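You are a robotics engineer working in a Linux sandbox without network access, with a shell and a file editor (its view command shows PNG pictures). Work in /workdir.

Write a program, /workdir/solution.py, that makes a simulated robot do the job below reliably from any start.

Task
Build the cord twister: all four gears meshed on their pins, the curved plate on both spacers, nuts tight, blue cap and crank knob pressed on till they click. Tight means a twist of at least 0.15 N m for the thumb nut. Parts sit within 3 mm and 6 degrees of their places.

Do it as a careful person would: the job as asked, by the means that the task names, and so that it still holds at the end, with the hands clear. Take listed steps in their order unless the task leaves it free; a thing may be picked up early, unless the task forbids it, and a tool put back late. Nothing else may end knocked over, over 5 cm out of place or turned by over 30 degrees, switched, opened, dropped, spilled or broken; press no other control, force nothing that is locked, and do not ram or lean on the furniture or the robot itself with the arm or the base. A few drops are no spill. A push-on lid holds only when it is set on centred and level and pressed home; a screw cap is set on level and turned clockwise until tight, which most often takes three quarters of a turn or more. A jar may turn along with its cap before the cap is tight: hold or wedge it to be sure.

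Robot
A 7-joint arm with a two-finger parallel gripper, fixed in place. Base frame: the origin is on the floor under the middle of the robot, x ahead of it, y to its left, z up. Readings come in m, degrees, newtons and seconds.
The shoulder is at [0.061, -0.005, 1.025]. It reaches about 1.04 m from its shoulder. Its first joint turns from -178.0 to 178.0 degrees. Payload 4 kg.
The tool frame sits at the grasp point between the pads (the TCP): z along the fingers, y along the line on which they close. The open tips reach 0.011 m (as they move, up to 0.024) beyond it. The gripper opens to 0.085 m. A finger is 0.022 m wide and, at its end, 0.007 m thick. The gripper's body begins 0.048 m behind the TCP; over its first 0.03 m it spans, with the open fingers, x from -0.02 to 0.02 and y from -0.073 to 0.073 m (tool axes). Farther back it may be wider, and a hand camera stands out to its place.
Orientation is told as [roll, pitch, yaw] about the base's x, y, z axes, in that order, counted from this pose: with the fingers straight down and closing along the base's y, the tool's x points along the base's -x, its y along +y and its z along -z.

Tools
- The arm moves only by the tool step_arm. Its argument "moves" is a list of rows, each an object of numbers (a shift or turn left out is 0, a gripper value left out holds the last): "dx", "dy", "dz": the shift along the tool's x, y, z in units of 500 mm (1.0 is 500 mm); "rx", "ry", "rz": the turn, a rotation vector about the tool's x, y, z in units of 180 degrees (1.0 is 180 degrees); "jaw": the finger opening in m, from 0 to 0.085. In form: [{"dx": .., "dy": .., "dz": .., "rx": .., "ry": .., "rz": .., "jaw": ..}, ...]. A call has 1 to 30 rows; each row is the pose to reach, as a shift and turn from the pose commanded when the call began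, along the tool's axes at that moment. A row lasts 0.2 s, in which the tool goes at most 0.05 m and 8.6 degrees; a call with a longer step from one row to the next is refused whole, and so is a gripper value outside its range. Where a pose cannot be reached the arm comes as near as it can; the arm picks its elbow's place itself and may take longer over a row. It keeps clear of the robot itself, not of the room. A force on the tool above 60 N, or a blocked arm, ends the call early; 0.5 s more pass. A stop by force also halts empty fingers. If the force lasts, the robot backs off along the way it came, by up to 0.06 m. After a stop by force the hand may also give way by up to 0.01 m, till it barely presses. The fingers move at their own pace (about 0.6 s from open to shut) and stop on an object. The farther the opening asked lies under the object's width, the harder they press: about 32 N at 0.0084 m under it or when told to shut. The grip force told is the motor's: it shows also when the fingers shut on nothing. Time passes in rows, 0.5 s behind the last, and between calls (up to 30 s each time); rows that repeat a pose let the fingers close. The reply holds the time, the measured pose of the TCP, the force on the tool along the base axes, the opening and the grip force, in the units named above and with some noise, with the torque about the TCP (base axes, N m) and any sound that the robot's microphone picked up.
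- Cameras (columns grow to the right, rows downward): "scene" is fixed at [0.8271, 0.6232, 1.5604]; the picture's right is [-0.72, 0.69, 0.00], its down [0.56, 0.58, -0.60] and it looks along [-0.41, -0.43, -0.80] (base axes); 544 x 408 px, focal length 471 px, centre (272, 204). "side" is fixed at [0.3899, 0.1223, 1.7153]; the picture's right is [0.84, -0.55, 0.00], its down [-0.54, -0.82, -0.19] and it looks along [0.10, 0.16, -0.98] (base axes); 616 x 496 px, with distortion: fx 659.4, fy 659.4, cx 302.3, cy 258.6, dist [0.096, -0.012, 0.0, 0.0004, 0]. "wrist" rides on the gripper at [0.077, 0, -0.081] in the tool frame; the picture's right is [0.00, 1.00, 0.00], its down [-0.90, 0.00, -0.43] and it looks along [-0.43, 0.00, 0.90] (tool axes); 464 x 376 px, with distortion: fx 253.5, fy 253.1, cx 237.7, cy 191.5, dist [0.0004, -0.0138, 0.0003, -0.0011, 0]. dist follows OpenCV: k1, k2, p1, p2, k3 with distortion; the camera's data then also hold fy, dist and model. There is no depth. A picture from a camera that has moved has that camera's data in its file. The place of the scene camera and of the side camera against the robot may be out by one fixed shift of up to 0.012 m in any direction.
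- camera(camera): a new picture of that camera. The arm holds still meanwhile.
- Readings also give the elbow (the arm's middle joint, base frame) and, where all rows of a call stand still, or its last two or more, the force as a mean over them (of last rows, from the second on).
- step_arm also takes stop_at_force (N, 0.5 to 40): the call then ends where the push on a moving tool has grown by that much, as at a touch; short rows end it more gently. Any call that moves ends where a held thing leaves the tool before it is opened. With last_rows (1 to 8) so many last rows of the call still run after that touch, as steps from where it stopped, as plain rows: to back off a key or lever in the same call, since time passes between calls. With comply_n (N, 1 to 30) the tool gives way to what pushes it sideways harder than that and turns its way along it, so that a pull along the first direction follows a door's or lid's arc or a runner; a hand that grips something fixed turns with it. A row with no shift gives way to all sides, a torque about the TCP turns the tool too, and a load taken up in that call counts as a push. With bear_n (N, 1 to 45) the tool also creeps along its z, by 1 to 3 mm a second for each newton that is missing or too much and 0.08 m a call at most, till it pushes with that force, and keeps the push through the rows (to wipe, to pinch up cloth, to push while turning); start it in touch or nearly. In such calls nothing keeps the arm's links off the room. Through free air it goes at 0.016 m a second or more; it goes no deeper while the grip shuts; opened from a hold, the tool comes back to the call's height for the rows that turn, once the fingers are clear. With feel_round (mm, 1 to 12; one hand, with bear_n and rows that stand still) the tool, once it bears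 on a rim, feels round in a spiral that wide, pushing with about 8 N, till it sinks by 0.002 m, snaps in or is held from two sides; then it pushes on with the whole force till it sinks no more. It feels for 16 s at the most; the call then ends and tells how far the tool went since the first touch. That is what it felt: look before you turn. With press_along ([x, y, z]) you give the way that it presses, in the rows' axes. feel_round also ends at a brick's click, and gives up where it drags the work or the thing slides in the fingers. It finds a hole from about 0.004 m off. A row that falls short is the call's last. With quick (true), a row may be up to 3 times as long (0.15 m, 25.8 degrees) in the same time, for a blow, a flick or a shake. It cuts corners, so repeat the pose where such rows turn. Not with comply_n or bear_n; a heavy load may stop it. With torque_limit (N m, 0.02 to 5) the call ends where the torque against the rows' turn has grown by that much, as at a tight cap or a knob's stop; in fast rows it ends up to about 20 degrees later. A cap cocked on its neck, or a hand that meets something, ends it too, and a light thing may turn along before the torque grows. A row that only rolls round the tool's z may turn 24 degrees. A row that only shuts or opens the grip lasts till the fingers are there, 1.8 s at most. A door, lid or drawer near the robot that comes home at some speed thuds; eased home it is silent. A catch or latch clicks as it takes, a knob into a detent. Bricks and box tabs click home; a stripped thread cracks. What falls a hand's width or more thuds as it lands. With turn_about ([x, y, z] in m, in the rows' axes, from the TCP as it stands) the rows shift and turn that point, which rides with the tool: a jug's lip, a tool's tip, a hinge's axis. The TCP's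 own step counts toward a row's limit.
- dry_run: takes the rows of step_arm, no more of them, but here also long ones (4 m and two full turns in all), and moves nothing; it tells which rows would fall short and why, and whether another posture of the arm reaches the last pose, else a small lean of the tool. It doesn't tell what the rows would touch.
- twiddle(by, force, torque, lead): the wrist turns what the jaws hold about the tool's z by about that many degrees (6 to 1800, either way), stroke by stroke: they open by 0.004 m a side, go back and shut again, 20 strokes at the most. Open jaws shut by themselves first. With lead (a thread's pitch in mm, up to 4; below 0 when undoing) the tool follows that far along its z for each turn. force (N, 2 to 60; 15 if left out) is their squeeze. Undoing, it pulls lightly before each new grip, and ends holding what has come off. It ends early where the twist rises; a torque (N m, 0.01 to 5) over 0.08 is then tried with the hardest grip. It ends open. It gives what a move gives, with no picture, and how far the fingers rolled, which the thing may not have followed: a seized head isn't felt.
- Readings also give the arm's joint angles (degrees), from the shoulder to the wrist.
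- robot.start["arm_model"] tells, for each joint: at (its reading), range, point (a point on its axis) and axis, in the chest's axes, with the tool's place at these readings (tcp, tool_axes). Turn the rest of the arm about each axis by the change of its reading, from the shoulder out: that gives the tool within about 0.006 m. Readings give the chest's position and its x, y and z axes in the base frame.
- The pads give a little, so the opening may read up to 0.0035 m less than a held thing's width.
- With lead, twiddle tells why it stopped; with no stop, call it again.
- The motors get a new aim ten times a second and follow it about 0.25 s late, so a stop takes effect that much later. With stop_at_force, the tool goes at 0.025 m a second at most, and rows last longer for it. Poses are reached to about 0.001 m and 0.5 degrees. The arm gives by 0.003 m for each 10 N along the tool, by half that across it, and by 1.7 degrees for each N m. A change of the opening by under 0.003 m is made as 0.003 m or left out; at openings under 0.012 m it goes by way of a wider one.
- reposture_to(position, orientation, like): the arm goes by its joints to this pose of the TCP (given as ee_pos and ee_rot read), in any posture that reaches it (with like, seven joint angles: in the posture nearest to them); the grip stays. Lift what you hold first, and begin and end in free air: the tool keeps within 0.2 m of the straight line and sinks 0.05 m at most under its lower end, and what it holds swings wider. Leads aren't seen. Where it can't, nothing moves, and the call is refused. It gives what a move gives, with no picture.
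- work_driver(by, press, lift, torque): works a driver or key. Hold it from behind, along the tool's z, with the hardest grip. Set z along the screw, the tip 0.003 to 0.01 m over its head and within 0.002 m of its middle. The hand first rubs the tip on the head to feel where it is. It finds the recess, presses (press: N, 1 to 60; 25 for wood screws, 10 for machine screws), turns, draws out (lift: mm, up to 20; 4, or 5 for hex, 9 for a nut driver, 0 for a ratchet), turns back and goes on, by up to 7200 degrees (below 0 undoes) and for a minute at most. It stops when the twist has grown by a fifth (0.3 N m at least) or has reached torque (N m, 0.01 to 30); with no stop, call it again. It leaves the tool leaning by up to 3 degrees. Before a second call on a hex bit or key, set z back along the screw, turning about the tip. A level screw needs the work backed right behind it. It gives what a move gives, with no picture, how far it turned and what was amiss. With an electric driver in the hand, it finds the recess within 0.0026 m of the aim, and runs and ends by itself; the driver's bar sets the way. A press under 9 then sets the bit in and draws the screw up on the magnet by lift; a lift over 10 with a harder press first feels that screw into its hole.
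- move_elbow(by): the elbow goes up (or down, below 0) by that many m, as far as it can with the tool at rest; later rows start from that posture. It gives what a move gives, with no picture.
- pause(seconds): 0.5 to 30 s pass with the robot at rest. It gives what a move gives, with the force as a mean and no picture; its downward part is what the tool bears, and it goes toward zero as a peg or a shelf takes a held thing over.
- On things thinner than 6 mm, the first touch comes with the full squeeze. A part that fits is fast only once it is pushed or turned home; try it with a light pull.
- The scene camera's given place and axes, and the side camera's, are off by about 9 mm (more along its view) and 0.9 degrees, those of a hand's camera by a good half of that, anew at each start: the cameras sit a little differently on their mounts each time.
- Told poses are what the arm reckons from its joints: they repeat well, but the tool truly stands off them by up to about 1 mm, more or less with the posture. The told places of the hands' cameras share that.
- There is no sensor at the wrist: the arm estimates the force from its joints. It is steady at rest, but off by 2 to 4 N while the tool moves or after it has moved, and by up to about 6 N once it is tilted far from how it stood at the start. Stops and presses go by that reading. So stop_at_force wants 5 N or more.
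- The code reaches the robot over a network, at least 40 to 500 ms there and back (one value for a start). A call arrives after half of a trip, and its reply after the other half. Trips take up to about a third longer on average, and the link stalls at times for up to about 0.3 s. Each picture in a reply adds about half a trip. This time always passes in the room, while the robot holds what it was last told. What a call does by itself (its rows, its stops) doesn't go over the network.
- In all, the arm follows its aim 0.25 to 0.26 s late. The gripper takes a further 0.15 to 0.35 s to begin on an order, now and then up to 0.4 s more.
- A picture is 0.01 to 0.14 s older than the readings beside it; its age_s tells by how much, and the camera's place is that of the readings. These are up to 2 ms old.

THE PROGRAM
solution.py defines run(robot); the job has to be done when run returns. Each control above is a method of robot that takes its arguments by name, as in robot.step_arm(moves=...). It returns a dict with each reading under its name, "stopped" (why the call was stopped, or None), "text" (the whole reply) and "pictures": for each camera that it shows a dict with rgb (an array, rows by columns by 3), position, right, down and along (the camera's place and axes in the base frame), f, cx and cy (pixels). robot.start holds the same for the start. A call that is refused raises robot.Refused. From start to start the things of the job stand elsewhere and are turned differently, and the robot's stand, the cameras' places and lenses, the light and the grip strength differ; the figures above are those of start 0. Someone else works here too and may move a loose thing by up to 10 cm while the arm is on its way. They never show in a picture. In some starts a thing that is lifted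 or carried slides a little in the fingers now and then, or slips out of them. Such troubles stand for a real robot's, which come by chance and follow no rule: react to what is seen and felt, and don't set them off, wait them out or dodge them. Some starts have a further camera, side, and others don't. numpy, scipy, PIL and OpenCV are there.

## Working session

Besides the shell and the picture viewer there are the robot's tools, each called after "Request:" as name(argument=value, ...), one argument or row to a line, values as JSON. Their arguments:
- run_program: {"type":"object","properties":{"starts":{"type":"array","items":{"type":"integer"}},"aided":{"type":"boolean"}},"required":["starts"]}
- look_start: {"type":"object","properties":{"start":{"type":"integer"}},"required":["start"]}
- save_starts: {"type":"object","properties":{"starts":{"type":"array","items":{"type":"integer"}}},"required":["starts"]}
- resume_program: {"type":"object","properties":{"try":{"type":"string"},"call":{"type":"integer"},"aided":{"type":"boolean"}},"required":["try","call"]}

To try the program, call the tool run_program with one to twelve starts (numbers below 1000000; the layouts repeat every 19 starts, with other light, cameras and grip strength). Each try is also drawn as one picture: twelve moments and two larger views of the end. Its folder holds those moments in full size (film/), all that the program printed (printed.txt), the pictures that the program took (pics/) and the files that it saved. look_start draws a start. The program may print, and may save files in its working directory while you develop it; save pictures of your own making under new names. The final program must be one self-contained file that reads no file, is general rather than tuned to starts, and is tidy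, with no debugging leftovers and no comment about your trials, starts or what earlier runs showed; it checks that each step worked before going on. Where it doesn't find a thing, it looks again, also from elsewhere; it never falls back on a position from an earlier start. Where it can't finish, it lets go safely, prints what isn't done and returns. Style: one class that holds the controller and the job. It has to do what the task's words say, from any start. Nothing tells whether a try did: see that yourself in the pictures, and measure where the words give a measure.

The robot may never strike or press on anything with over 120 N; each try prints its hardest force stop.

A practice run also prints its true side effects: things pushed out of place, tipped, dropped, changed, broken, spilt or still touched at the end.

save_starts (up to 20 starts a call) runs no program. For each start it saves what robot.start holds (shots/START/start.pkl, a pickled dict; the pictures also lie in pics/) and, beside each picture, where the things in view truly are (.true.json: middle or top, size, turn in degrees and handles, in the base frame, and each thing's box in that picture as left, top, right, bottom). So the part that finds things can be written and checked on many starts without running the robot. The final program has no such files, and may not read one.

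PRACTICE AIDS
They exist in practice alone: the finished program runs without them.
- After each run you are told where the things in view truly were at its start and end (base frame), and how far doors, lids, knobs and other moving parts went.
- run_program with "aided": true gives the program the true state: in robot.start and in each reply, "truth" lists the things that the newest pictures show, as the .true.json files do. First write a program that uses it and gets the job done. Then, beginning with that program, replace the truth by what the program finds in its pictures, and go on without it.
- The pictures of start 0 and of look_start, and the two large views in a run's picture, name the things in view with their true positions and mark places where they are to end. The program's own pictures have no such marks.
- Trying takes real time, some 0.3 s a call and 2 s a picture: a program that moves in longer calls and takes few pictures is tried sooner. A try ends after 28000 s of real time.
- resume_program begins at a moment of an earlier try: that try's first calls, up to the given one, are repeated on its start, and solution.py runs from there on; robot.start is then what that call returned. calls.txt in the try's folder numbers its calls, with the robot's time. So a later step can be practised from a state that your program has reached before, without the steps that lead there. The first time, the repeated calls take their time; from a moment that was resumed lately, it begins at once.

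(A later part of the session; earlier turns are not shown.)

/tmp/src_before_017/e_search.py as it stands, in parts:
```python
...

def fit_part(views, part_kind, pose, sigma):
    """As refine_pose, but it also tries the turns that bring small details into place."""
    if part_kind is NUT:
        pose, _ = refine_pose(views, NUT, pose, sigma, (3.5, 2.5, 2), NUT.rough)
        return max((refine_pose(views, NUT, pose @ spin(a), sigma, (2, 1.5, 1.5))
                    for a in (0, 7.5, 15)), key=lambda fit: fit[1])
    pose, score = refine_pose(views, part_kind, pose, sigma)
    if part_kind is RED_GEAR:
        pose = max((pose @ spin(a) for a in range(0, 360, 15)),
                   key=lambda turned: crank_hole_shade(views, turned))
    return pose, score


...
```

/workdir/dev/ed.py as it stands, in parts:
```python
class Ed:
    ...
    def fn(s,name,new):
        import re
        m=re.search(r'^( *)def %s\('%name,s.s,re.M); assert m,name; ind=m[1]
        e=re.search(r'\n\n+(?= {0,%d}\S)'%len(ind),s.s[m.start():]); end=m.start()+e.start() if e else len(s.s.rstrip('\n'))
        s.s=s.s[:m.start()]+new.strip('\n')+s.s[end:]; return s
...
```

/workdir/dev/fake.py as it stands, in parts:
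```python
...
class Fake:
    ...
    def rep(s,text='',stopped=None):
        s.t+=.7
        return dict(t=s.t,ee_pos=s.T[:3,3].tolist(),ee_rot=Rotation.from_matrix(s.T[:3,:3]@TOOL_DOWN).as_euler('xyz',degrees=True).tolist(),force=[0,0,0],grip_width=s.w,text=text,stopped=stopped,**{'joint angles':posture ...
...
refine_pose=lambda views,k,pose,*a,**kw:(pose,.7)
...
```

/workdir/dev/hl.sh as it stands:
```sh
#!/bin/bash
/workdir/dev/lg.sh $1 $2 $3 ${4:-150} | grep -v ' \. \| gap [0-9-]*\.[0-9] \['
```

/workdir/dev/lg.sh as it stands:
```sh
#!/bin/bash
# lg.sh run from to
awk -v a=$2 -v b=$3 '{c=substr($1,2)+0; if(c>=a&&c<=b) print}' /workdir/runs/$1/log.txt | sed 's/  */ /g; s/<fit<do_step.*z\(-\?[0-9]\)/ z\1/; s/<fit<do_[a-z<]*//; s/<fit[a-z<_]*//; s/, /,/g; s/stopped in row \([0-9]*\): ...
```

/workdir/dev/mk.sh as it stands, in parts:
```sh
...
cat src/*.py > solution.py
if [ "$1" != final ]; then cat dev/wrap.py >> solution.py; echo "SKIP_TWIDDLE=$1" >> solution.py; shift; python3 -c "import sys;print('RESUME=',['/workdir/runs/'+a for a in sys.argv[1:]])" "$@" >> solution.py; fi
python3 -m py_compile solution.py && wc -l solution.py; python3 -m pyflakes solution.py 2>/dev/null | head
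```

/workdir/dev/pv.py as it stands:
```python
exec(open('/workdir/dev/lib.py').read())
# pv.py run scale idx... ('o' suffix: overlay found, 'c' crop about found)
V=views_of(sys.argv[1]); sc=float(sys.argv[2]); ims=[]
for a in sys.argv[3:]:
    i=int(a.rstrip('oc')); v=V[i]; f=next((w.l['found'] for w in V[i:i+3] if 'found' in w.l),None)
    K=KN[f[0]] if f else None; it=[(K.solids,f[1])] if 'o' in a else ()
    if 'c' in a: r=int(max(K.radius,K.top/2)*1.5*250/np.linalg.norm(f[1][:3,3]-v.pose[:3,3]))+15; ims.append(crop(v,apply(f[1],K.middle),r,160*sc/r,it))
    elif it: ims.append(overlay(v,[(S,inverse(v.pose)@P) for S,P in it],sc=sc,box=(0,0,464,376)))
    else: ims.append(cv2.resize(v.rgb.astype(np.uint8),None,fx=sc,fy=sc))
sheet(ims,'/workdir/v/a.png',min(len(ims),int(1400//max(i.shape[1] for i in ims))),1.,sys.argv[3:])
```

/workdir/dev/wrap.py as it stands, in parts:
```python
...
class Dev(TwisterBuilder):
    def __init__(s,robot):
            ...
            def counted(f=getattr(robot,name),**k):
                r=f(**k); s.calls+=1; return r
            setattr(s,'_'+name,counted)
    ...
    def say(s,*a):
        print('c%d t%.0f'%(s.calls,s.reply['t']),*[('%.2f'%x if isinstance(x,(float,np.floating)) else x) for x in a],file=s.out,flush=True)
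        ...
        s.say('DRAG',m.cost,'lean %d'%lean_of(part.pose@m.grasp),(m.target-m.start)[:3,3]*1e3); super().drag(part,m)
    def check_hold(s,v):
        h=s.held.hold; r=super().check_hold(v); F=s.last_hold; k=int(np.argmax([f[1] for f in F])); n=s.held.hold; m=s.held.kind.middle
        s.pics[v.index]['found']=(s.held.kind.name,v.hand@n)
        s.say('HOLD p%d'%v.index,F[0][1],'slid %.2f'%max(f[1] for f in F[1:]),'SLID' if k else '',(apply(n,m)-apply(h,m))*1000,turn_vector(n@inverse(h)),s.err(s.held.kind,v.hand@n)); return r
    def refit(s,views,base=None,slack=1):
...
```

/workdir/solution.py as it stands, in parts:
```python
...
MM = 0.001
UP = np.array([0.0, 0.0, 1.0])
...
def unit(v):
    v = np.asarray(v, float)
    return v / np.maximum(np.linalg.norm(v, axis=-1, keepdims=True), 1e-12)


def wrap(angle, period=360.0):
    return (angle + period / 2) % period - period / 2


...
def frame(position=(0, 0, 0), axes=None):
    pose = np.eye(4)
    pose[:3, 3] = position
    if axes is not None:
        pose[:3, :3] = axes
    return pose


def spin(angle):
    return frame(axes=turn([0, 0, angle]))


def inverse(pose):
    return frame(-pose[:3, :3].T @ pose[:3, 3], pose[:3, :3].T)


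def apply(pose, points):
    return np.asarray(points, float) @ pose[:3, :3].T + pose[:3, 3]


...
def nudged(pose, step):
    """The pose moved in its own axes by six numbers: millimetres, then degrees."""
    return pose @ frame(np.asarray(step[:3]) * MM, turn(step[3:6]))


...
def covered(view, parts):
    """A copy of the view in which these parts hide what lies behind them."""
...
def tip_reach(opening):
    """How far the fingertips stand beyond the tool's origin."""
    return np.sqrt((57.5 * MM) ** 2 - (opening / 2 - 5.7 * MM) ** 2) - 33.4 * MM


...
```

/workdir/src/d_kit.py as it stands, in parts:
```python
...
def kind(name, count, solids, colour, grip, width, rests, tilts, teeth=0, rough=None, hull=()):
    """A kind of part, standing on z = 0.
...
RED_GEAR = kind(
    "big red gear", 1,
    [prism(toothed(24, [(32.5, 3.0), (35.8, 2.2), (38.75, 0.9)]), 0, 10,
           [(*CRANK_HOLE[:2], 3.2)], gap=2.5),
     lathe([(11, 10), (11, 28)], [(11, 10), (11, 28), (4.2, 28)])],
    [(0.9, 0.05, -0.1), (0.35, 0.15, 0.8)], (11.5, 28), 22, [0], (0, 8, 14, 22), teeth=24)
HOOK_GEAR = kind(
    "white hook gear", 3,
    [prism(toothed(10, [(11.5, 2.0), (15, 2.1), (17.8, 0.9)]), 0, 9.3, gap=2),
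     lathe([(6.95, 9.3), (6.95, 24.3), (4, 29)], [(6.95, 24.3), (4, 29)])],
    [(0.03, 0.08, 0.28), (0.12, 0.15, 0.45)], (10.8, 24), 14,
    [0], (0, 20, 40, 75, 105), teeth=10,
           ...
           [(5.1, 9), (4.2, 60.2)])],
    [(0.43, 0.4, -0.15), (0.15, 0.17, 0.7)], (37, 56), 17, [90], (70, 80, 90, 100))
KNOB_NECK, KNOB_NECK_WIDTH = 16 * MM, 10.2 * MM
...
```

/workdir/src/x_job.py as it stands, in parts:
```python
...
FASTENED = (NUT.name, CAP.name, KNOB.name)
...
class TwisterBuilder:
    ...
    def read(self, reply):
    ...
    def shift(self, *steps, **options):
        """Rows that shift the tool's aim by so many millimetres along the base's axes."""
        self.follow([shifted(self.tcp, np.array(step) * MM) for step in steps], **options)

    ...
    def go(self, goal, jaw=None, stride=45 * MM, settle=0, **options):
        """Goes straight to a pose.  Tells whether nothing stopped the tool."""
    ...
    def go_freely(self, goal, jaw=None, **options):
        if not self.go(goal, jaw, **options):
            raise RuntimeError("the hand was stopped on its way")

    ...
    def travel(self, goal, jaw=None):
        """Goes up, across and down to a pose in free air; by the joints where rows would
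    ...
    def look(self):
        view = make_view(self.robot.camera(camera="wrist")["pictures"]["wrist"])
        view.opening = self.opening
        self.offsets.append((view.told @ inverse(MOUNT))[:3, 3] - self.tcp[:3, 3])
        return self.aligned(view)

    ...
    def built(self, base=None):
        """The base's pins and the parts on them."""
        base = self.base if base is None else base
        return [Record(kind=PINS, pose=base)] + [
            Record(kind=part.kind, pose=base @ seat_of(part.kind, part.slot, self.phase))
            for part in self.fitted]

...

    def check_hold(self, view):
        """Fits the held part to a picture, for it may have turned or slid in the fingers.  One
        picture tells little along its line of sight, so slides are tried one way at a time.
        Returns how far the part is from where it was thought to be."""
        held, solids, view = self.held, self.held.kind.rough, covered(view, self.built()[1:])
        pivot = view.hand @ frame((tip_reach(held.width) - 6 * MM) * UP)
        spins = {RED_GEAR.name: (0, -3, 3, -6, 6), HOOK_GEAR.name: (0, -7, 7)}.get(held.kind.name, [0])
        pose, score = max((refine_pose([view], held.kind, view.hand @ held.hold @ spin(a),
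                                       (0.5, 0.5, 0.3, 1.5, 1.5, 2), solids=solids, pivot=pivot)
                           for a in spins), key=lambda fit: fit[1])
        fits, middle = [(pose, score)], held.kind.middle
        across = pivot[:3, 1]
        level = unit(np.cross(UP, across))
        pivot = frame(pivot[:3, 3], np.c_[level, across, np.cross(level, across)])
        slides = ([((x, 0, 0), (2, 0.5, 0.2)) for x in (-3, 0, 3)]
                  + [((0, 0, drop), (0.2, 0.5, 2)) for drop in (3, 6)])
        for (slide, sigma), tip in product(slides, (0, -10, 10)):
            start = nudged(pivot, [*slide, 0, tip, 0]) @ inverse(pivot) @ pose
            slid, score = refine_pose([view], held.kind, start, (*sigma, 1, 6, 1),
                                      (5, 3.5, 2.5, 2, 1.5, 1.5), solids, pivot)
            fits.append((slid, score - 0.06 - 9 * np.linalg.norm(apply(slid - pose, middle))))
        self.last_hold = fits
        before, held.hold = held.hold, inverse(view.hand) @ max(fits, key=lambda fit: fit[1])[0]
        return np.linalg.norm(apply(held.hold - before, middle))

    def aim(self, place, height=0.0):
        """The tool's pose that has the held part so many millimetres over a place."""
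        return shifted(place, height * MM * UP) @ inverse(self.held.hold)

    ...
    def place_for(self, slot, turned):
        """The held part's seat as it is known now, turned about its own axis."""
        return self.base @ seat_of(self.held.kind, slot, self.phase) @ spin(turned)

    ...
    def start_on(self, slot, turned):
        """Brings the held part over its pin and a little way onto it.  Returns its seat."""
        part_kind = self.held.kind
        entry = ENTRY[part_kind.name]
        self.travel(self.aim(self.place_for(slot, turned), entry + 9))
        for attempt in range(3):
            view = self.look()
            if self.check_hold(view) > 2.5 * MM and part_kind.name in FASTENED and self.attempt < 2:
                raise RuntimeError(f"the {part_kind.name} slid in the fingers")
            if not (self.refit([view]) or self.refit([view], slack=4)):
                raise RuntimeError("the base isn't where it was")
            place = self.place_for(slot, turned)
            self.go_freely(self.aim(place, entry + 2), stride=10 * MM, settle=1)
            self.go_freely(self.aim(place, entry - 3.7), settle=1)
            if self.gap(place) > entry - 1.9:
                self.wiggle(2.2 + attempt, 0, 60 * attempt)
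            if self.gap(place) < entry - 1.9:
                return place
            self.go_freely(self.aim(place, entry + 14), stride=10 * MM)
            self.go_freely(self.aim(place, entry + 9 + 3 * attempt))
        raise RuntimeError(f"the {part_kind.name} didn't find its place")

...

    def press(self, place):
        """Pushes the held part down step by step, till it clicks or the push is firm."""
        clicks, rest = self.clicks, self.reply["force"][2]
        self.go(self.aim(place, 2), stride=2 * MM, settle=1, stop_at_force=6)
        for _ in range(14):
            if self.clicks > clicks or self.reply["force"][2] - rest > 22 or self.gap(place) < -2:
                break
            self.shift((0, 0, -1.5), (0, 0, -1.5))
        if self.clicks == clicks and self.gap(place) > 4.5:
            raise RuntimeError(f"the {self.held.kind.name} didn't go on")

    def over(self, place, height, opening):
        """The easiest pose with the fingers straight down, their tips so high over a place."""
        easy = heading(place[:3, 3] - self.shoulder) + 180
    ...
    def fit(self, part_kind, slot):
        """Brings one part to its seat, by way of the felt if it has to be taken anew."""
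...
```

```bash
cd /workdir; dev/lg.sh 017_start222 226 253 330 | grep ' \. ' | cut -c1-330 | sed 's/out of reach, approached as far as the arm can/OOR/' | cut -c1-250; grep -n "^23[4-9] \|^24[0-9] " runs/017_start222/calls.txt | cut -c1-260; dev/lg.sh 017_start220 489 512 150; export OMP_NUM_THREADS=1; python3 dev/pv.py 017_start220 1.3 131 131oc 149oc 165oc 181oc 197oc
```

```text
c227 t380 . travel<reach_for<pick z64.8 F [-0.8,-1.7,-1.3] w85.1 q [31,24,-4,120,1,22,5] 
c228 t385 . travel<reach_for<pick z64.1 F [-0.7,-0.8,1.4] w27.7 q [6,32,-43,133,-63,-19,-104] 
c229 t386 . travel<reach_for<pick z42.1 F [-0.1,-2.1,2.3] w27.7 q [4,38,-47,134,-54,-26,-110] 
c231 t388 . reach_for<pick<pick z11.2 F [-1.9,-0.9,0.6] w27.7 q [7,46,-46,132,-51,-32,-113] 
c232 t389 . reach_for<pick<pick z-3.5 F [-0.2,-0.8,2.0] w27.7 q [7,49,-46,132,-48,-34,-114] 
c233 t391 . set_jaw<pick<pick z-3.3 F [-0.3,-0.8,2.1] w15.6 q [7,49,-46,132,-48,-34,-114] 
c234 t392 . pick<pick z12.2 F [0.1,-2.0,0.6] w15.6 q [7,45,-45,132,-51,-31,-112] 
c235 t395 . travel<set_down z166.5 F [-1.1,-1.3,1.3] w15.6 q [-8,22,-61,121,-128,-24,-42] 
c236 t402 . reposture<travel<set_down z161.6 F [0.6,-3.2,0.2] w15.6 q [-17,107,-155,73,-92,-114,175] out of reach,approached as far as the arm can: row 24 (row 24: joint 
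c237 t402 . reposture<travel<set_down z161.5 F [-0.9,-1.8,-1.2] w15.6 q [-15,107,-159,73,-89,-117,175] out of reach,approached as far as the arm can: row 1 (row 1: joint 6,
c238 t403 . travel<set_down z161.7 F [-1.0,-1.6,-1.2] w15.6 q [-15,107,-159,73,-89,-117,175] out of reach,approached as far as the arm can: row 1 (row 1: joint 6,
c239 t404 . rise<set_aside<recover<recover z161.6 F [-0.9,-1.7,-1.3] w15.6 q [-15,107,-159,73,-89,-117,175] 
c240 t405 . travel<set_down<set_aside z168.1 F [-0.6,-2.5,-1.7] w15.6 q [-16,106,-158,73,-91,-116,174] 
c241 t407 . reposture<travel<set_down z168.1 F [-1.2,-1.8,-1.0] w15.6 q [-15,107,-160,73,-90,-117,174] out of reach,approached as far as the arm can: row 1 (row 1: joint 6,
c242 t408 . travel<set_down<set_aside z168.4 F [-1.4,-1.7,-0.7] w15.6 q [-15,107,-160,73,-90,-117,174] out of reach,approached as far as the arm can: row 1 (row 1: joint 6,
c243 t408 . rise<set_aside<recover<recover z168.3 F [-1.5,-2.0,-1.0] w15.6 q [-15,107,-160,73,-90,-117,174] 
c244 t410 . reposture<travel<set_down z168.3 F [-0.9,-3.1,0.8] w15.6 q [-15,107,-160,73,-90,-117,175] out of reach,approached as far as the arm can: row 1 (row 1: joint 6,
c245 t411 . travel<set_down<set_aside z168.3 F [-1.0,-3.1,0.9] w15.6 q [-15,107,-160,73,-90,-117,175] out of reach,approached as far as the arm can: row 1 (row 1: joint 6,
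c246 t412 . rise<set_aside<recover<recover z168.3 F [-1.1,-3.1,0.8] w15.6 q [-15,107,-160,73,-90,-117,175] 
c247 t413 . reposture<travel<set_down z169.2 F [-0.2,-1.7,0.4] w15.6 q [-15,107,-160,73,-90,-117,175] out of reach,approached as far as the arm can: row 1 (row 1: joint 6,
c248 t414 . travel<set_down<set_aside z169.2 F [-0.3,-1.8,0.4] w15.6 q [-15,107,-160,73,-90,-117,175] out of reach,approached as far as the arm can: row 1 (row 1: joint 6,
c249 t415 . rise<set_aside<recover<recover z169.1 F [-0.1,-1.5,0.5] w15.6 q [-15,107,-160,73,-90,-117,175] 
c250 t430 . reposture<travel<set_down<set_aside<reco z161.0 F [-0.4,-2.4,-1.0] w15.6 q [-17,72,-26,31,-29,105,112] 
c251 t432 . travel<set_down<set_aside z25.0 F [-0.2,-1.3,-2.1] w15.6 q [-17,83,-24,32,-25,98,121] 
c253 t433 . set_down<set_aside<recover z9.4 F [1.1,-2.1,0.0] w15.6 q [-17,84,-24,31,-25,97,122] 
234:234 392.4 s step_arm
235:235 395.0 s step_arm
236:236 401.5 s step_arm
237:237 402.4 s step_arm
238:238 403.4 s step_arm
239:239 404.3 s step_arm
240:240 405.4 s step_arm
241:241 406.6 s step_arm
242:242 407.5 s step_arm
243:243 408.5 s step_arm
244:244 409.8 s step_arm
245:245 410.7 s step_arm
246:246 411.7 s step_arm
247:247 413.0 s step_arm
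248:248 413.9 s step_arm
249:249 414.9 s step_arm
c489 t1103 . pick<pick z18.5 F [1.4,-0.4,-1.3] w16.8 q [5,63,-45,81,2,46,92] 
c489 t1103 PICK p130 0.78 moved [ 0.3 0.2 -0. ] err [ 0.6 -0.5 -0.8] tilt 90/90 w 16.8 miss [ 0.6 0. -0.1] [-0.1 0.4 -0.5]
c490 t1104 . travel<start_on z83.5 F [-0.7,0.5,-1.7] w16.8 q [5,57,-47,79,1,53,89] 
c491 t1110 . travel<start_on z115.3 F [-1.6,0.3,-1.7] w16.8 q [10,71,-11,32,-36,98,-65] 
c492 t1111 . travel<start_on z76.2 F [2.3,-0.3,0.4] w16.8 q [10,74,-11,34,-36,96,-62] 
c493 t1111 HOLD p131 0.55 slid 0.60 SLID [ 1.3 -0.1 -1.1] [-0.6 9.4 1. ] err [ 2.8 -3.4 -0.9] tilt 10/0
c493 t1111 REFIT True [60. 61.] [-0.4 -0.7 0.4] yaw -1.5 phase 2.2
c494 t1113 . start_on z67.1 F [2.1,0.2,-1.3] w16.8 q [7,79,-14,32,-40,98,-60] 
c495 t1114 . start_on z62.4 F [2.4,0.0,0.8] w16.8 q [7,80,-14,32,-40,97,-60] 
c495 t1114 gap 6.4 [ 0. -0.6]
c495 t1114 gap 6.4 [ 0. -0.6]
c496 t1116 . press z61.2 F [3.5,0.9,4.5] w16.8 q [7,80,-14,32,-41,97,-59] 
c496 t1116 gap 5.3 [-0.3 -1.1]
c497 t1117 . press z61.1 F [3.3,0.8,7.1] w16.8 q [7,80,-14,31,-41,97,-59] 
c497 t1117 gap 5.3 [-0.3 -1.1]
c498 t1118 . press z60.7 F [4.1,0.2,8.4] w16.8 q [7,80,-14,31,-41,97,-59] 
c498 t1118 gap 4.9 [-0.5 -1.2]
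c499 t1119 . press z60.6 F [3.2,0.3,10.1] w16.8 q [7,80,-14,31,-41,98,-59] 
c499 t1119 gap 4.8 [-0.5 -1.1]
c500 t1120 . press z60.5 F [3.1,-1.0,11.7] w16.8 q [7,80,-14,31,-41,98,-59] 
c500 t1120 gap 4.7 [-0.7 -1.1]
c501 t1122 . press z60.4 F [2.7,-1.7,14.3] w16.8 q [7,81,-14,31,-41,98,-59] 
c501 t1122 gap 4.7 [-0.9 -1.3]
c502 t1123 . press z60.2 F [2.6,-1.9,15.7] w16.8 q [7,81,-14,30,-41,98,-59] 
c502 t1123 gap 4.5 [-1.5 -0.9]
c503 t1124 . press z59.7 F [3.6,-2.4,16.7] w16.8 q [7,81,-14,30,-41,98,-59] 
c503 t1124 gap 4.0 [-2.4 0.1]
c504 t1125 . press z59.3 F [3.7,-3.7,18.2] w16.8 q [7,81,-14,30,-41,98,-59] 
c504 t1125 gap 3.6 [-2.8 0.6]
c505 t1126 . press z58.5 F [3.7,-4.7,18.6] w16.8 q [7,81,-14,30,-41,98,-59] 
c505 t1126 gap 2.8 [-3.4 1.2]
c506 t1127 . press z57.4 F [4.9,-5.5,19.1] w16.8 q [7,81,-14,30,-41,98,-59] 
c506 t1127 gap 1.7 [-3.6 1.8]
c507 t1128 . press z50.2 F [2.7,3.4,12.6] w16.8 q [7,81,-14,31,-40,97,-58] 
c507 t1128 gap -5.8 [-1.6 -4.4]
c507 t1128 gap -5.8 [-1.6 -4.4]
c508 t1130 . set_jaw<release z50.2 F [2.2,-1.5,-0.3] w24.8 q [7,81,-14,31,-40,96,-58] 
c509 t1132 . fit<do_step<do_step<build z71.3 F [0.1,-0.9,-3.2] w24.8 q [7,79,-14,32,-40,97,-60] 
c510 t1134 . travel<close_views<seen_at z194.3 F [0.7,1.3,-2.2] w24.8 q [7,70,-16,28,-42,104,-70] 
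c511 t1141 . reposture<travel<close_views<seen_at<see z162.7 F [1.2,-0.6,-1.4] w24.8 q [-3,40,-70,115,92,43,-84] 
c512 t1143 . travel<close_views<seen_at z161.0 F [1.0,-0.4,-0.8] w85.1 q [-3,40,-70,115,92,43,-84] 
```

View /workdir/v/a.png

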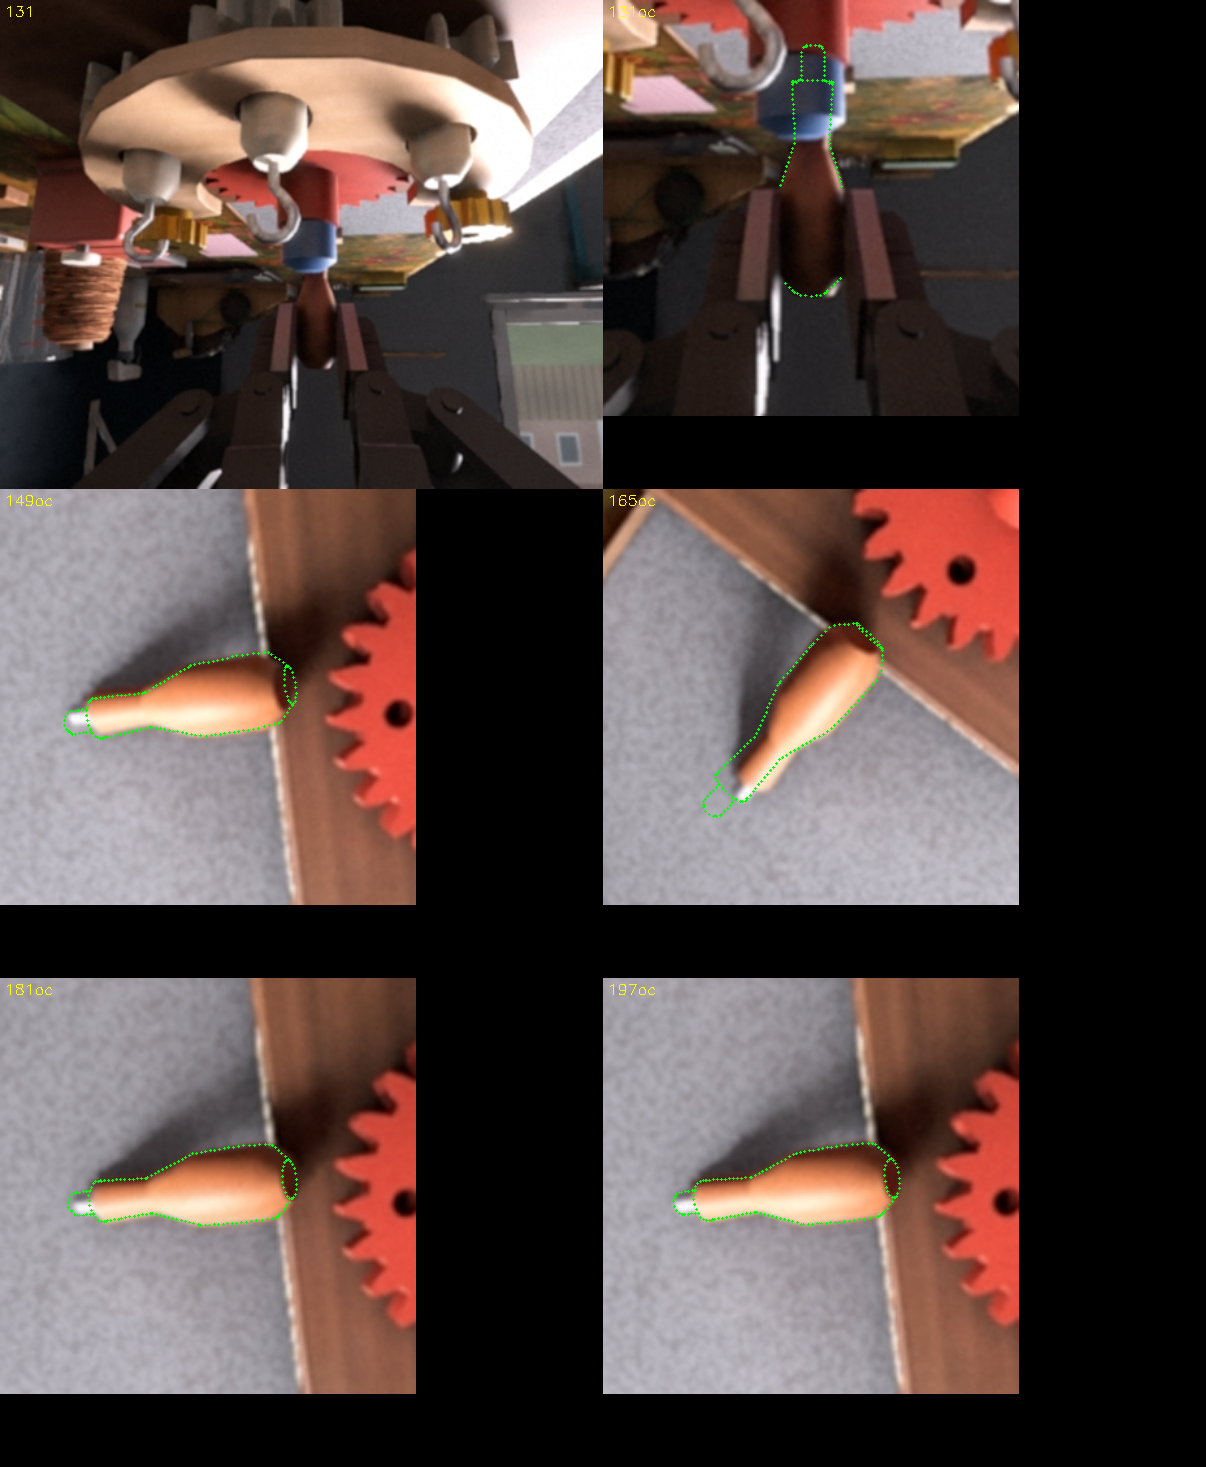

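```bash
cd /workdir; export OMP_NUM_THREADS=1; dev/hl.sh 017_start224 420 600 170 | grep -v "REFIT" | head -30; dev/hl.sh 017_start226 170 300 150 | grep -v "REFIT\|STOCK" | grep -B4 -A3 RECOVER; dev/hl.sh 017_start220 290 335 170 | grep HOLD;  for r in runs/017*; do grep -h "SLID" $r/log.txt | sed "s/^/${r: -3} /" | cut -c1-170; done
```

```text
c422 t950 LOCATE p105 blue hub cap 0.94 merit 1.64 err [-0.2 -0.9 -0.6] tilt 0/0
c422 t950 PLAN 1.25 10/-39 > 9/96 gap 11.00 fit t0 w19
c430 t961 PICK p107 0.83 moved [-0.2 0.1 0. ] err [-0.3 -0.8 -0.6] tilt 0/0 w 18.7 miss [ 0.2 -0.4 0.2] [ 0. -0. -0.1]
c434 t967 HOLD p108 0.62 slid 0.53 [ 0.2 -0.3 0.1] [ 0.3 -0.1 0.3] err [ 1. -1.3 -0.9] tilt 1/1
c454 t993 SEEN p111 blue hub cap 0.54 [-1.2 -0.1 -1.5] err [ 2.1 -0.4 -3.3] tilt 1/0
c454 t993 ==== STEP crank knob 0 real 1782
c463 t1004 LOCATE p113 crank knob 0.53 merit 1.15 err [ 0.6 -1.8 -2.7] tilt 90/90
c463 t1004 #### RECOVER 1
c490 t1024 STOCK knob:51/76@228,557 knob:24/30@931,335
c496 t1038 LOCATE p129 crank knob 0.47 merit 1.29 err [-1. -2.9 -2.2] tilt 90/90
c496 t1038 #### RECOVER 2
c524 t1060 STOCK knob:54/60@227,555 knob:33/23@829,388
c530 t1076 LOCATE p145 crank knob 0.46 merit 1.15 err [-1.1 -1.9 -0.6] tilt 90/90
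c530 t1076 PLAN 2.39 30/75 > -60/95 gap 11.00 fit t0 w17
c538 t1090 PICK p147 0.44 moved [-1. -1.3 -0. ] err [-1.3 -2.1 -0.6] tilt 90/90 w 16.9 miss [0.4 0.1 0.3] [-0.2 -0.1 -0.2]
c542 t1095 HOLD p148 0.68 slid 0.65 [-0.9 -0.4 -0.3] [ 0.3 -1.4 -0.2] err [ 1.5 -0.7 0.4] tilt 2/1
c565 t1124 SEEN p151 crank knob 0.74 [0.5 0. 0.2] err [-0.5 -0.3 -0. ] tilt 0/0
c566 t1126 END real 2042
c202 t323 ==== STEP black spacer 1 real 594
c211 t340 LOCATE p60 black spacer 0.87 merit 1.63 err [ 0.4 1. -0.2] tilt 0/0
c211 t340 PLAN 1.17 0/12 > 0/-1 gap 11.00 fit t0 w17
c219 t352 PICK p62 0.82 moved [-0. 0.5 -0. ] err [ 0.4 1.6 -0.3] tilt 0/0 w 16.0 miss [ 0.1 0.7 -0.4] [-0.1 -0.2 0.1]
c221 t356 #### RECOVER 1
c254 t401 LOCATE p77 black spacer 0.97 merit 1.68 err [ 0.7 0.3 -1. ] tilt 0/180
c254 t401 PLAN 1.21 0/26 > 0/-5 gap 11.00 fit t0 w17
c262 t414 PICK p79 0.94 moved [-0.2 0.2 -0. ] err [ 0.5 0.4 -1. ] tilt 0/180 w 16.0 miss [ 0.6 -0.8 -0. ] [ 0.2 0.2 -0.1]
c293 t461 HOLD p79 0.52 slid 0.52 SLID [-1.8 0.1 2. ] [ -0.7 -21.1 -0.3] err [-1. -0.9 -2.5] tilt 21/1
c297 t465 HOLD p80 0.63 slid 0.58 [ 0.1 -0.1 -0. ] [-0.3 -0.3 -0.2] err [-0.1 -0.5 -2.1] tilt 1/19
212 c193 t297 HOLD p55 0.85 slid 0.86 SLID [-1.   0.1  2.1] [0.8 0.  0.2] err [-1.1 -0.7 -1.6] tilt 0/0
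219 c267 t367 HOLD p71 0.26 slid 0.63 SLID [3.  1.  0.3] [-0.1 -0.1  1.7] err [-0.9  0.4 -0.2] tilt 0/0 yaw 0.7
220 c293 t461 HOLD p79 0.52 slid 0.52 SLID [-1.8  0.1  2. ] [ -0.7 -21.1  -0.3] err [-1.  -0.9 -2.5] tilt 21/1
220 c493 t1111 HOLD p131 0.55 slid 0.60 SLID [ 1.3 -0.1 -1.1] [-0.6  9.4  1. ] err [ 2.8 -3.4 -0.9] tilt 10/0
222 c55 t99 HOLD p23 0.63 slid 0.64 SLID [-0.3  0.1  2.4] [-0.6  3.4  2.6] err [ 0.1 -0.5  0.2] tilt 4/4 yaw 0.4
226 c468 t1078 HOLD p128 0.52 slid 0.67 SLID [ 0.7 -0.1  1.5] [ 0.3 -8.1 -0.1] err [-0.3  0.5 -1. ] tilt 8/4
```

```bash
cd /workdir; export OMP_NUM_THREADS=1; for r in runs/01[67]*; do echo -n "${r: -3} $(( ${r: -3} % 19 )) "; grep " CAL " $r/log.txt | cut -d' ' -f4- | tr -s ' ' | tr '\n' ' '; grep "LOCATE" $r/log.txt | python3 -c "
import sys,re,numpy as np
E=[];S=[]
for l in sys.stdin:
    m=re.search(r' (\d\.\d\d) merit .* err \[([^\]]*)\]',l)
    if m:
        e=np.array(m[2].split(),float)
        if np.abs(e).max()<8: E.append(e); S.append(float(m[1]))
E=np.array(E); print('| rms',np.sqrt((E**2).mean(0)).round(1),'score %.2f min %.2f'%(np.mean(S),min(S)))"; done; python3 dev/pv.py 017_start224 1.4 112oc 113oc 114oc 113
```

```text
190 0 True [-1.8 -1.7 1.2] [ 0. -0.1 -0.1] [524.4 383.5 780.5] | rms [0.4 0.3 0.6] score 0.85 min 0.63
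191 1 True [-2.5 1.9 7.2] [ 0.3 0. -0.4] [523.3 384.4 780.8] | rms [1.2 1.1 0.5] score 0.78 min 0.63
192 2 True [ 7.6 -4.5 -0.6] [-0.2 -0.1 0. ] [524.8 383.4 781.5] | rms [0.5 0.4 0.6] score 0.81 min 0.72
194 4 True [-0.5 1.2 4.2] [-0.6 -0.1 -0.2] [524.3 383.1 781.3] | rms [0.8 0.4 1. ] score 0.82 min 0.71
196 6 True [-2.6 -0.6 -5.2] [0.2 0.1 0. ] [560.2 347.8 781. ] | rms [0.3 0.3 0.6] score 0.87 min 0.79
197 7 True [-0.9 1.2 -2.3] [-0.1 0.4 -0.3] [504.8 321.3 779.5] | rms [0.6 0.4 0.7] score 0.87 min 0.80
198 8 True [ 5.9 3. -9.3] [ 0.6 -0.2 0.4] [489.2 418.3 781.4] | rms [0.3 0.3 1.3] score 0.84 min 0.73
199 9 True [-9.4 0.8 2.3] [0.3 0.2 0. ] [489.7 348.7 780.4] | rms [0.3 0.6 0.8] score 0.73 min 0.61
205 15 True [1.8 2.7 8.4] [ 0.1 -0.2 -0.1] [568.5 429.4 781.2] | rms [0.5 0.4 1.5] score 0.70 min 0.62
206 16 True [ -4.5 1.5 -11.6] [ 0. -0.3 -0.1] [489.5 419. 780.9] | rms [0.3 0.7 0.6] score 0.81 min 0.70
207 17 True [-4.4 2.4 -6. ] [0.2 0.4 0. ] [581.8 165.7 781. ] | rms [0.4 0.3 0.5] score 0.82 min 0.64
208 18 True [ 2. -8. -4.8] [ 0.6 -0.5 -0.1] [528.4 311.9 780.5] | rms [0.4 0.5 0.6] score 0.84 min 0.69
209 0 True [ 0.9 -2.6 -2.3] [ 0.5 -0.3 -0.2] [525. 383. 781.1] | rms [0.5 0.4 0.6] score 0.87 min 0.72
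212 3 True [ 1.9 3.4 -11.4] [ 0.3 -0.9 -0.2] [599.8 302.9 781.2] | rms [1.4 0.5 1.1] score 0.78 min 0.67
214 5 True [-0.6 0.7 10.6] [0.1 0.5 0.4] [312.8 524.8 781.4] | rms [0.7 0.4 0.8] score 0.76 min 0.64
216 7 True [ 2.3 1.7 -0.4] [ 0.2 -0.1 0.2] [504.6 321.3 780.1] | rms [0.3 0.5 0.4] score 0.91 min 0.82
218 9 True [-2.2 6.8 -1. ] [0.2 0.6 0.2] [490.3 347.6 781.1] | rms [1.3 0.7 0.7] score 0.83 min 0.72
219 10 True [4.7 0.1 6.1] [-0. -0.1 0. ] [562.3 346. 780.4] | rms [0.8 0.7 0.5] score 0.80 min 0.70
220 11 True [-2.5 -5.7 -7.1] [ 0.1 -0.1 0.5] [602.6 339.5 780.3] | rms [0.4 0.7 1.2] score 0.69 min 0.30
221 12 True [ 2.3 -1.5 -6.9] [ 0.5 0.3 -0.6] [529.7 310.1 781.3] | rms [0.4 0.4 0.9] score 0.88 min 0.79
222 13 True [-2.6 0.3 -5.1] [ 0.7 -0. 0.1] [544.7 358.6 781.6] | rms [0.5 0.6 1. ] score 0.79 min 0.68
223 14 True [-2.4 1.4 5.1] [ 0.3 -0.4 0.3] [591.8 327.9 781.6] | rms [0.5 0.7 1.3] score 0.87 min 0.80
224 15 True [-5.3 -3.6 1.1] [0.1 0. 0.6] [568.8 428.9 780.4] | rms [0.7 1.4 1.7] score 0.74 min 0.46
226 17 True [ 4.5 -2.3 -0.7] [-0.4 -0.2 0.5] [582.6 166.9 780.2] | rms [0.7 0.5 0.6] score 0.83 min 0.63
```

View /workdir/v/a.png

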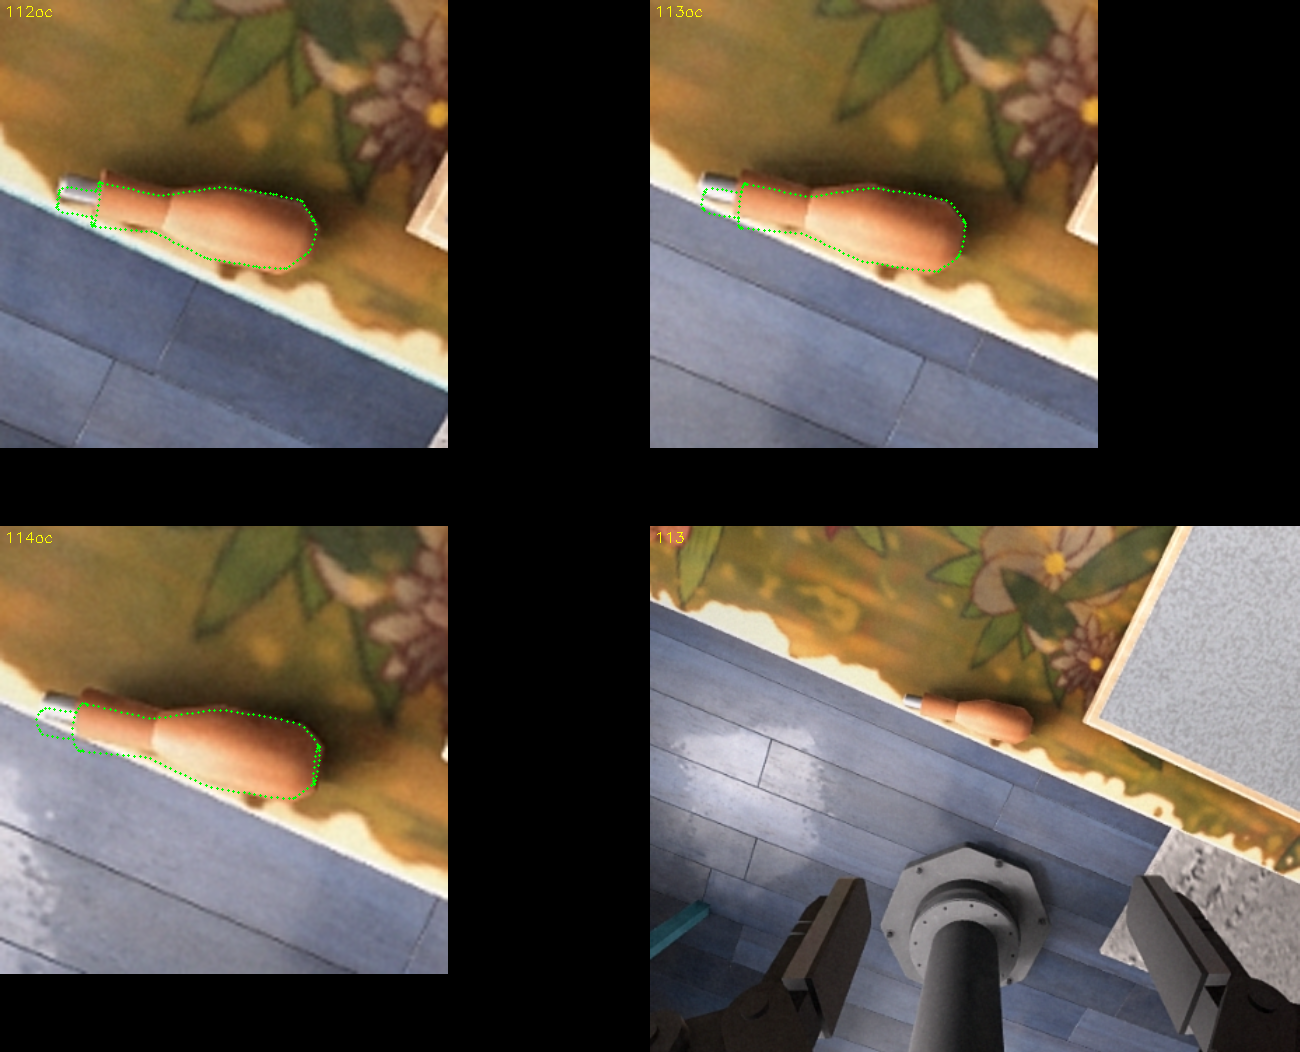

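```bash
cd /workdir; export OMP_NUM_THREADS=1; python3 - <<'E'
exec(open('/workdir/dev/ed.py').read())
with Ed('src/d_kit.py') as e:
    e.rep("(70, 80, 90, 100))","(58, 70, 80, 90, 100))")
with Ed('src/x_job.py') as e:
    e.fn('check_hold','''
    def check_hold(self, *views):
        """Fits the held part to pictures, for it may have turned or slid in the fingers.  They
        tell little along their line of sight, so slides are tried one way at a time.  Returns
        how far the part is from where it was thought to be."""
        held, part_kind, hand = self.held, self.held.kind, views[-1].hand
        views = [Record(**{**vars(covered(view, self.built()[1:])), "pose": views[-1].pose})
                 for view in views]
        pivot, before = hand @ frame((tip_reach(held.width) - 6 * MM) * UP), hand @ held.hold
        spins = {RED_GEAR.name: (0, -3, 3, -6, 6), HOOK_GEAR.name: (0, -7, 7)}.get(part_kind.name, [0])
        pose, score = max((refine_pose(views, part_kind, before @ spin(a), (0.5, 0.5, 0.3, 1.5, 1.5, 2),
                                       solids=part_kind.rough, pivot=pivot)
                           for a in spins), key=lambda fit: fit[1])
        fits, across = [(pose, score)], pivot[:3, 1]
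        level = unit(np.cross(UP, across))
        pivot = frame(pivot[:3, 3], np.c_[level, across, np.cross(level, across)])
        slides = ([((x, 0, 0), (2, 0.5, 0.2)) for x in (-3, 0, 3)]
                  + [((0, 0, drop), (0.2, 0.5, 2)) for drop in (3, 6)])
        for (slide, sigma), tip in product(slides, (0, -10, 10)):
            start = nudged(pivot, [*slide, 0, tip, 0]) @ inverse(pivot) @ pose
            slid, score = refine_pose(views, part_kind, start, (*sigma, 1, 6, 1),
                                      (5, 3.5, 2.5, 2, 1.5, 1.5), part_kind.rough, pivot)
            fits.append((slid, score - 0.05 - 9 * farthest(part_kind, pose, slid)))
        self.last_hold = fits
        pose = max(fits, key=lambda fit: fit[1])[0]
        held.hold = inverse(hand) @ pose
        return farthest(part_kind, before, pose)
''')
    e.rep('''        self.travel(self.aim(self.place_for(slot, turned), entry + 9))
        for attempt in range(3):
            view = self.look()
            if self.check_hold(view) > 2.5 * MM and part_kind.name in FASTENED and self.attempt < 2:
                raise RuntimeError(f"the {part_kind.name} slid in the fingers")
''','''        self.travel(self.aim(self.place_for(slot, turned), entry + 42))
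        earlier = [self.look()]
        self.go_freely(self.aim(self.place_for(slot, turned), entry + 9), stride=20 * MM)
        for attempt in range(3):
            view = self.look()
            slide, earlier = self.check_hold(*earlier, view), []
            if slide > 4 * MM and part_kind.name in FASTENED and self.attempt < 2:
                raise RuntimeError(f"the {part_kind.name} slid in the fingers")
''')
    e.fn('press','''
    def press(self, place):
        """Pushes the held part down step by step, till it clicks or the push is firm."""
        clicks, rest = self.clicks, self.reply["force"][2]
        self.go(self.aim(place, 2), stride=2 * MM, settle=1, stop_at_force=6)
        for _ in range(14):
            push, gap = self.reply["force"][2] - rest, self.gap(place)
            if self.clicks > clicks or push > 22 or gap < -2:
                return
            if push > 9 and gap > 4:
                raise RuntimeError(f"the {self.held.kind.name} didn't go on")
            self.shift((0, 0, -1.5), (0, 0, -1.5))
''')
with Ed('src/e_search.py') as e:
    e.rep('''def fit_part(views''','''def farthest(part_kind, a, b):
    """The longest way that a point of a part goes from one pose to another."""
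    return np.linalg.norm(apply(b - a, part_kind.skin), axis=1).max()


def fit_part(views''')
with Ed('dev/wrap.py') as e:
    e.rep("    def check_hold(s,v):\n        h=s.held.hold; r=super().check_hold(v);","    def check_hold(s,*V):\n        v=V[-1]; h=s.held.hold; r=super().check_hold(*V);")
    e.rep("'SLID' if k else '',","'SLID' if k else '','far',r*1e3,")
    e.rep("                r=f(**k); s.calls+=1; return r","                try: r=f(**k)\n                except robot.Refused as x: s.say('REFUSED',str(x)[:400],str(k)[:300]); raise\n                s.calls+=1; return r")
E
dev/mk.sh 1 017_start222/state_5.pkl; python3 dev/fake.py 3; cp solution.py /tmp/sol_tmp.py; cat >> solution.py <<'E'
_rec=Dev.recover
def _stop(s):
    raise SystemExit
def _ds(s,K,slot):
    s.attempt=0
    try: s.fit(K,slot)
    except RuntimeError as x: s.say('ERR',x)
    s.todo=[None]; s.heights=None
Dev.do_step=_ds
E
```

```text
2242 solution.py
The cord twister is built.
real 14.43199634552002
```

```bash
cd /workdir && ls && wc -l src/*.py && cat dev/mk.sh && tail -40 solution.py
```

```text
__pycache__
dev
mont.py
pics
runs
shots
solution.py
src
start0
tr.py
v
    96 src/a_geom.py
   124 src/b_shape.py
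   120 src/c_vision.py
   124 src/d_kit.py
   143 src/e_search.py
   123 src/f_hand.py
    36 src/g_board.py
   191 src/h_relief.py
   141 src/i_spots.py
   305 src/j_plan.py
   750 src/x_job.py
  2153 total
#!/bin/bash
# mk.sh final | mk.sh SKIP [resume files]
cd /workdir
cat src/*.py > solution.py
if [ "$1" != final ]; then cat dev/wrap.py >> solution.py; echo "SKIP_TWIDDLE=$1" >> solution.py; shift; python3 -c "import sys;print('RESUME=',['/workdir/runs/'+a for a in sys.argv[1:]])" "$@" >> solution.py; fi
python3 -m py_compile solution.py && wc -l solution.py; python3 -m pyflakes solution.py 2>/dev/null | head
        b,p=s.base,s.phase; r=super().refit(views,base,slack); d=inverse(b)@s.base
        s.say('REFIT',r,np.round(np.array(s.last_shares)*100),d[:3,3]*1000,'yaw %.1f phase %.1f'%(turn_vector(d)[2],s.phase-p)); return r
    def gap(s,place):
        g=super().gap(place); s.say('     gap %.1f'%g,apply(inverse(place),(s.tcp@s.held.hold)[:3,3])[:2]*1000); return g
    def seen_at(s,part):
        K=part.kind; r=super().seen_at(part); s.pics[-1]['found']=(K.name,r.pose); s.say('SEEN p%d'%(len(s.pics)-1),K.name,r.score,r.offset,s.err(K,r.pose)); return r
    def do_step(s,K,slot):
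        s.step='%s%d'%(K.name[-4:],slot); s.say('==== STEP',K.name,slot,'real %.0f'%(time.time()-s.t0))
        st={k:getattr(s,k) for k in('mount','offsets','white','table','board','base','heights','phase')}
        st['loose']=[{**vars(p),'kind':p.kind.name} for p in s.loose]; st['fitted']=[{**vars(p),'kind':p.kind.name} for p in s.fitted]; st['todo']=len(s.todo); st['calls']=s.calls
        pickle.dump(st,open('state_%d.pkl'%(len(STEPS)-len(s.todo)),'wb')); super().do_step(K,slot)
    def recover(s):
        s.say('#### RECOVER',s.attempt); super().recover()
    def finish(s,part):
        if SKIP_TWIDDLE and part.kind is NUT: s.seen_at(part)
        else: super().finish(part)
    def find_the_work(s):
        if s.start_['t']<1: return super().find_the_work()
        for f in RESUME:
            st=pickle.load(open(f,'rb'))
            if f.split('/')[-2].split('start')[-1]==os.getcwd().split('start')[-1].split('_')[0]: break
        K={k.name:k for k in KINDS}; s.calls=st.pop('calls'); s.todo=STEPS[len(STEPS)-st.pop('todo'):]
        for k,v in st.items(): setattr(s,k,[Record(**{**p,'kind':K[p['kind']]}) for p in v] if k in('loose','fitted') else v)
def run(robot):
    d=Dev(robot)
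    try: d.build()
    except Exception: print(traceback.format_exc()[-900:])
    finally:
        d.say('END real %.0f'%(time.time()-d.t0)); pickle.dump(d.pics,open('log.pkl','wb'))
SKIP_TWIDDLE=1
RESUME= ['/workdir/runs/017_start222/state_5.pkl']
_rec=Dev.recover
def _stop(s):
    raise SystemExit
def _ds(s,K,slot):
    s.attempt=0
    try: s.fit(K,slot)
    except RuntimeError as x: s.say('ERR',x)
    s.todo=[None]; s.heights=None
Dev.do_step=_ds
```

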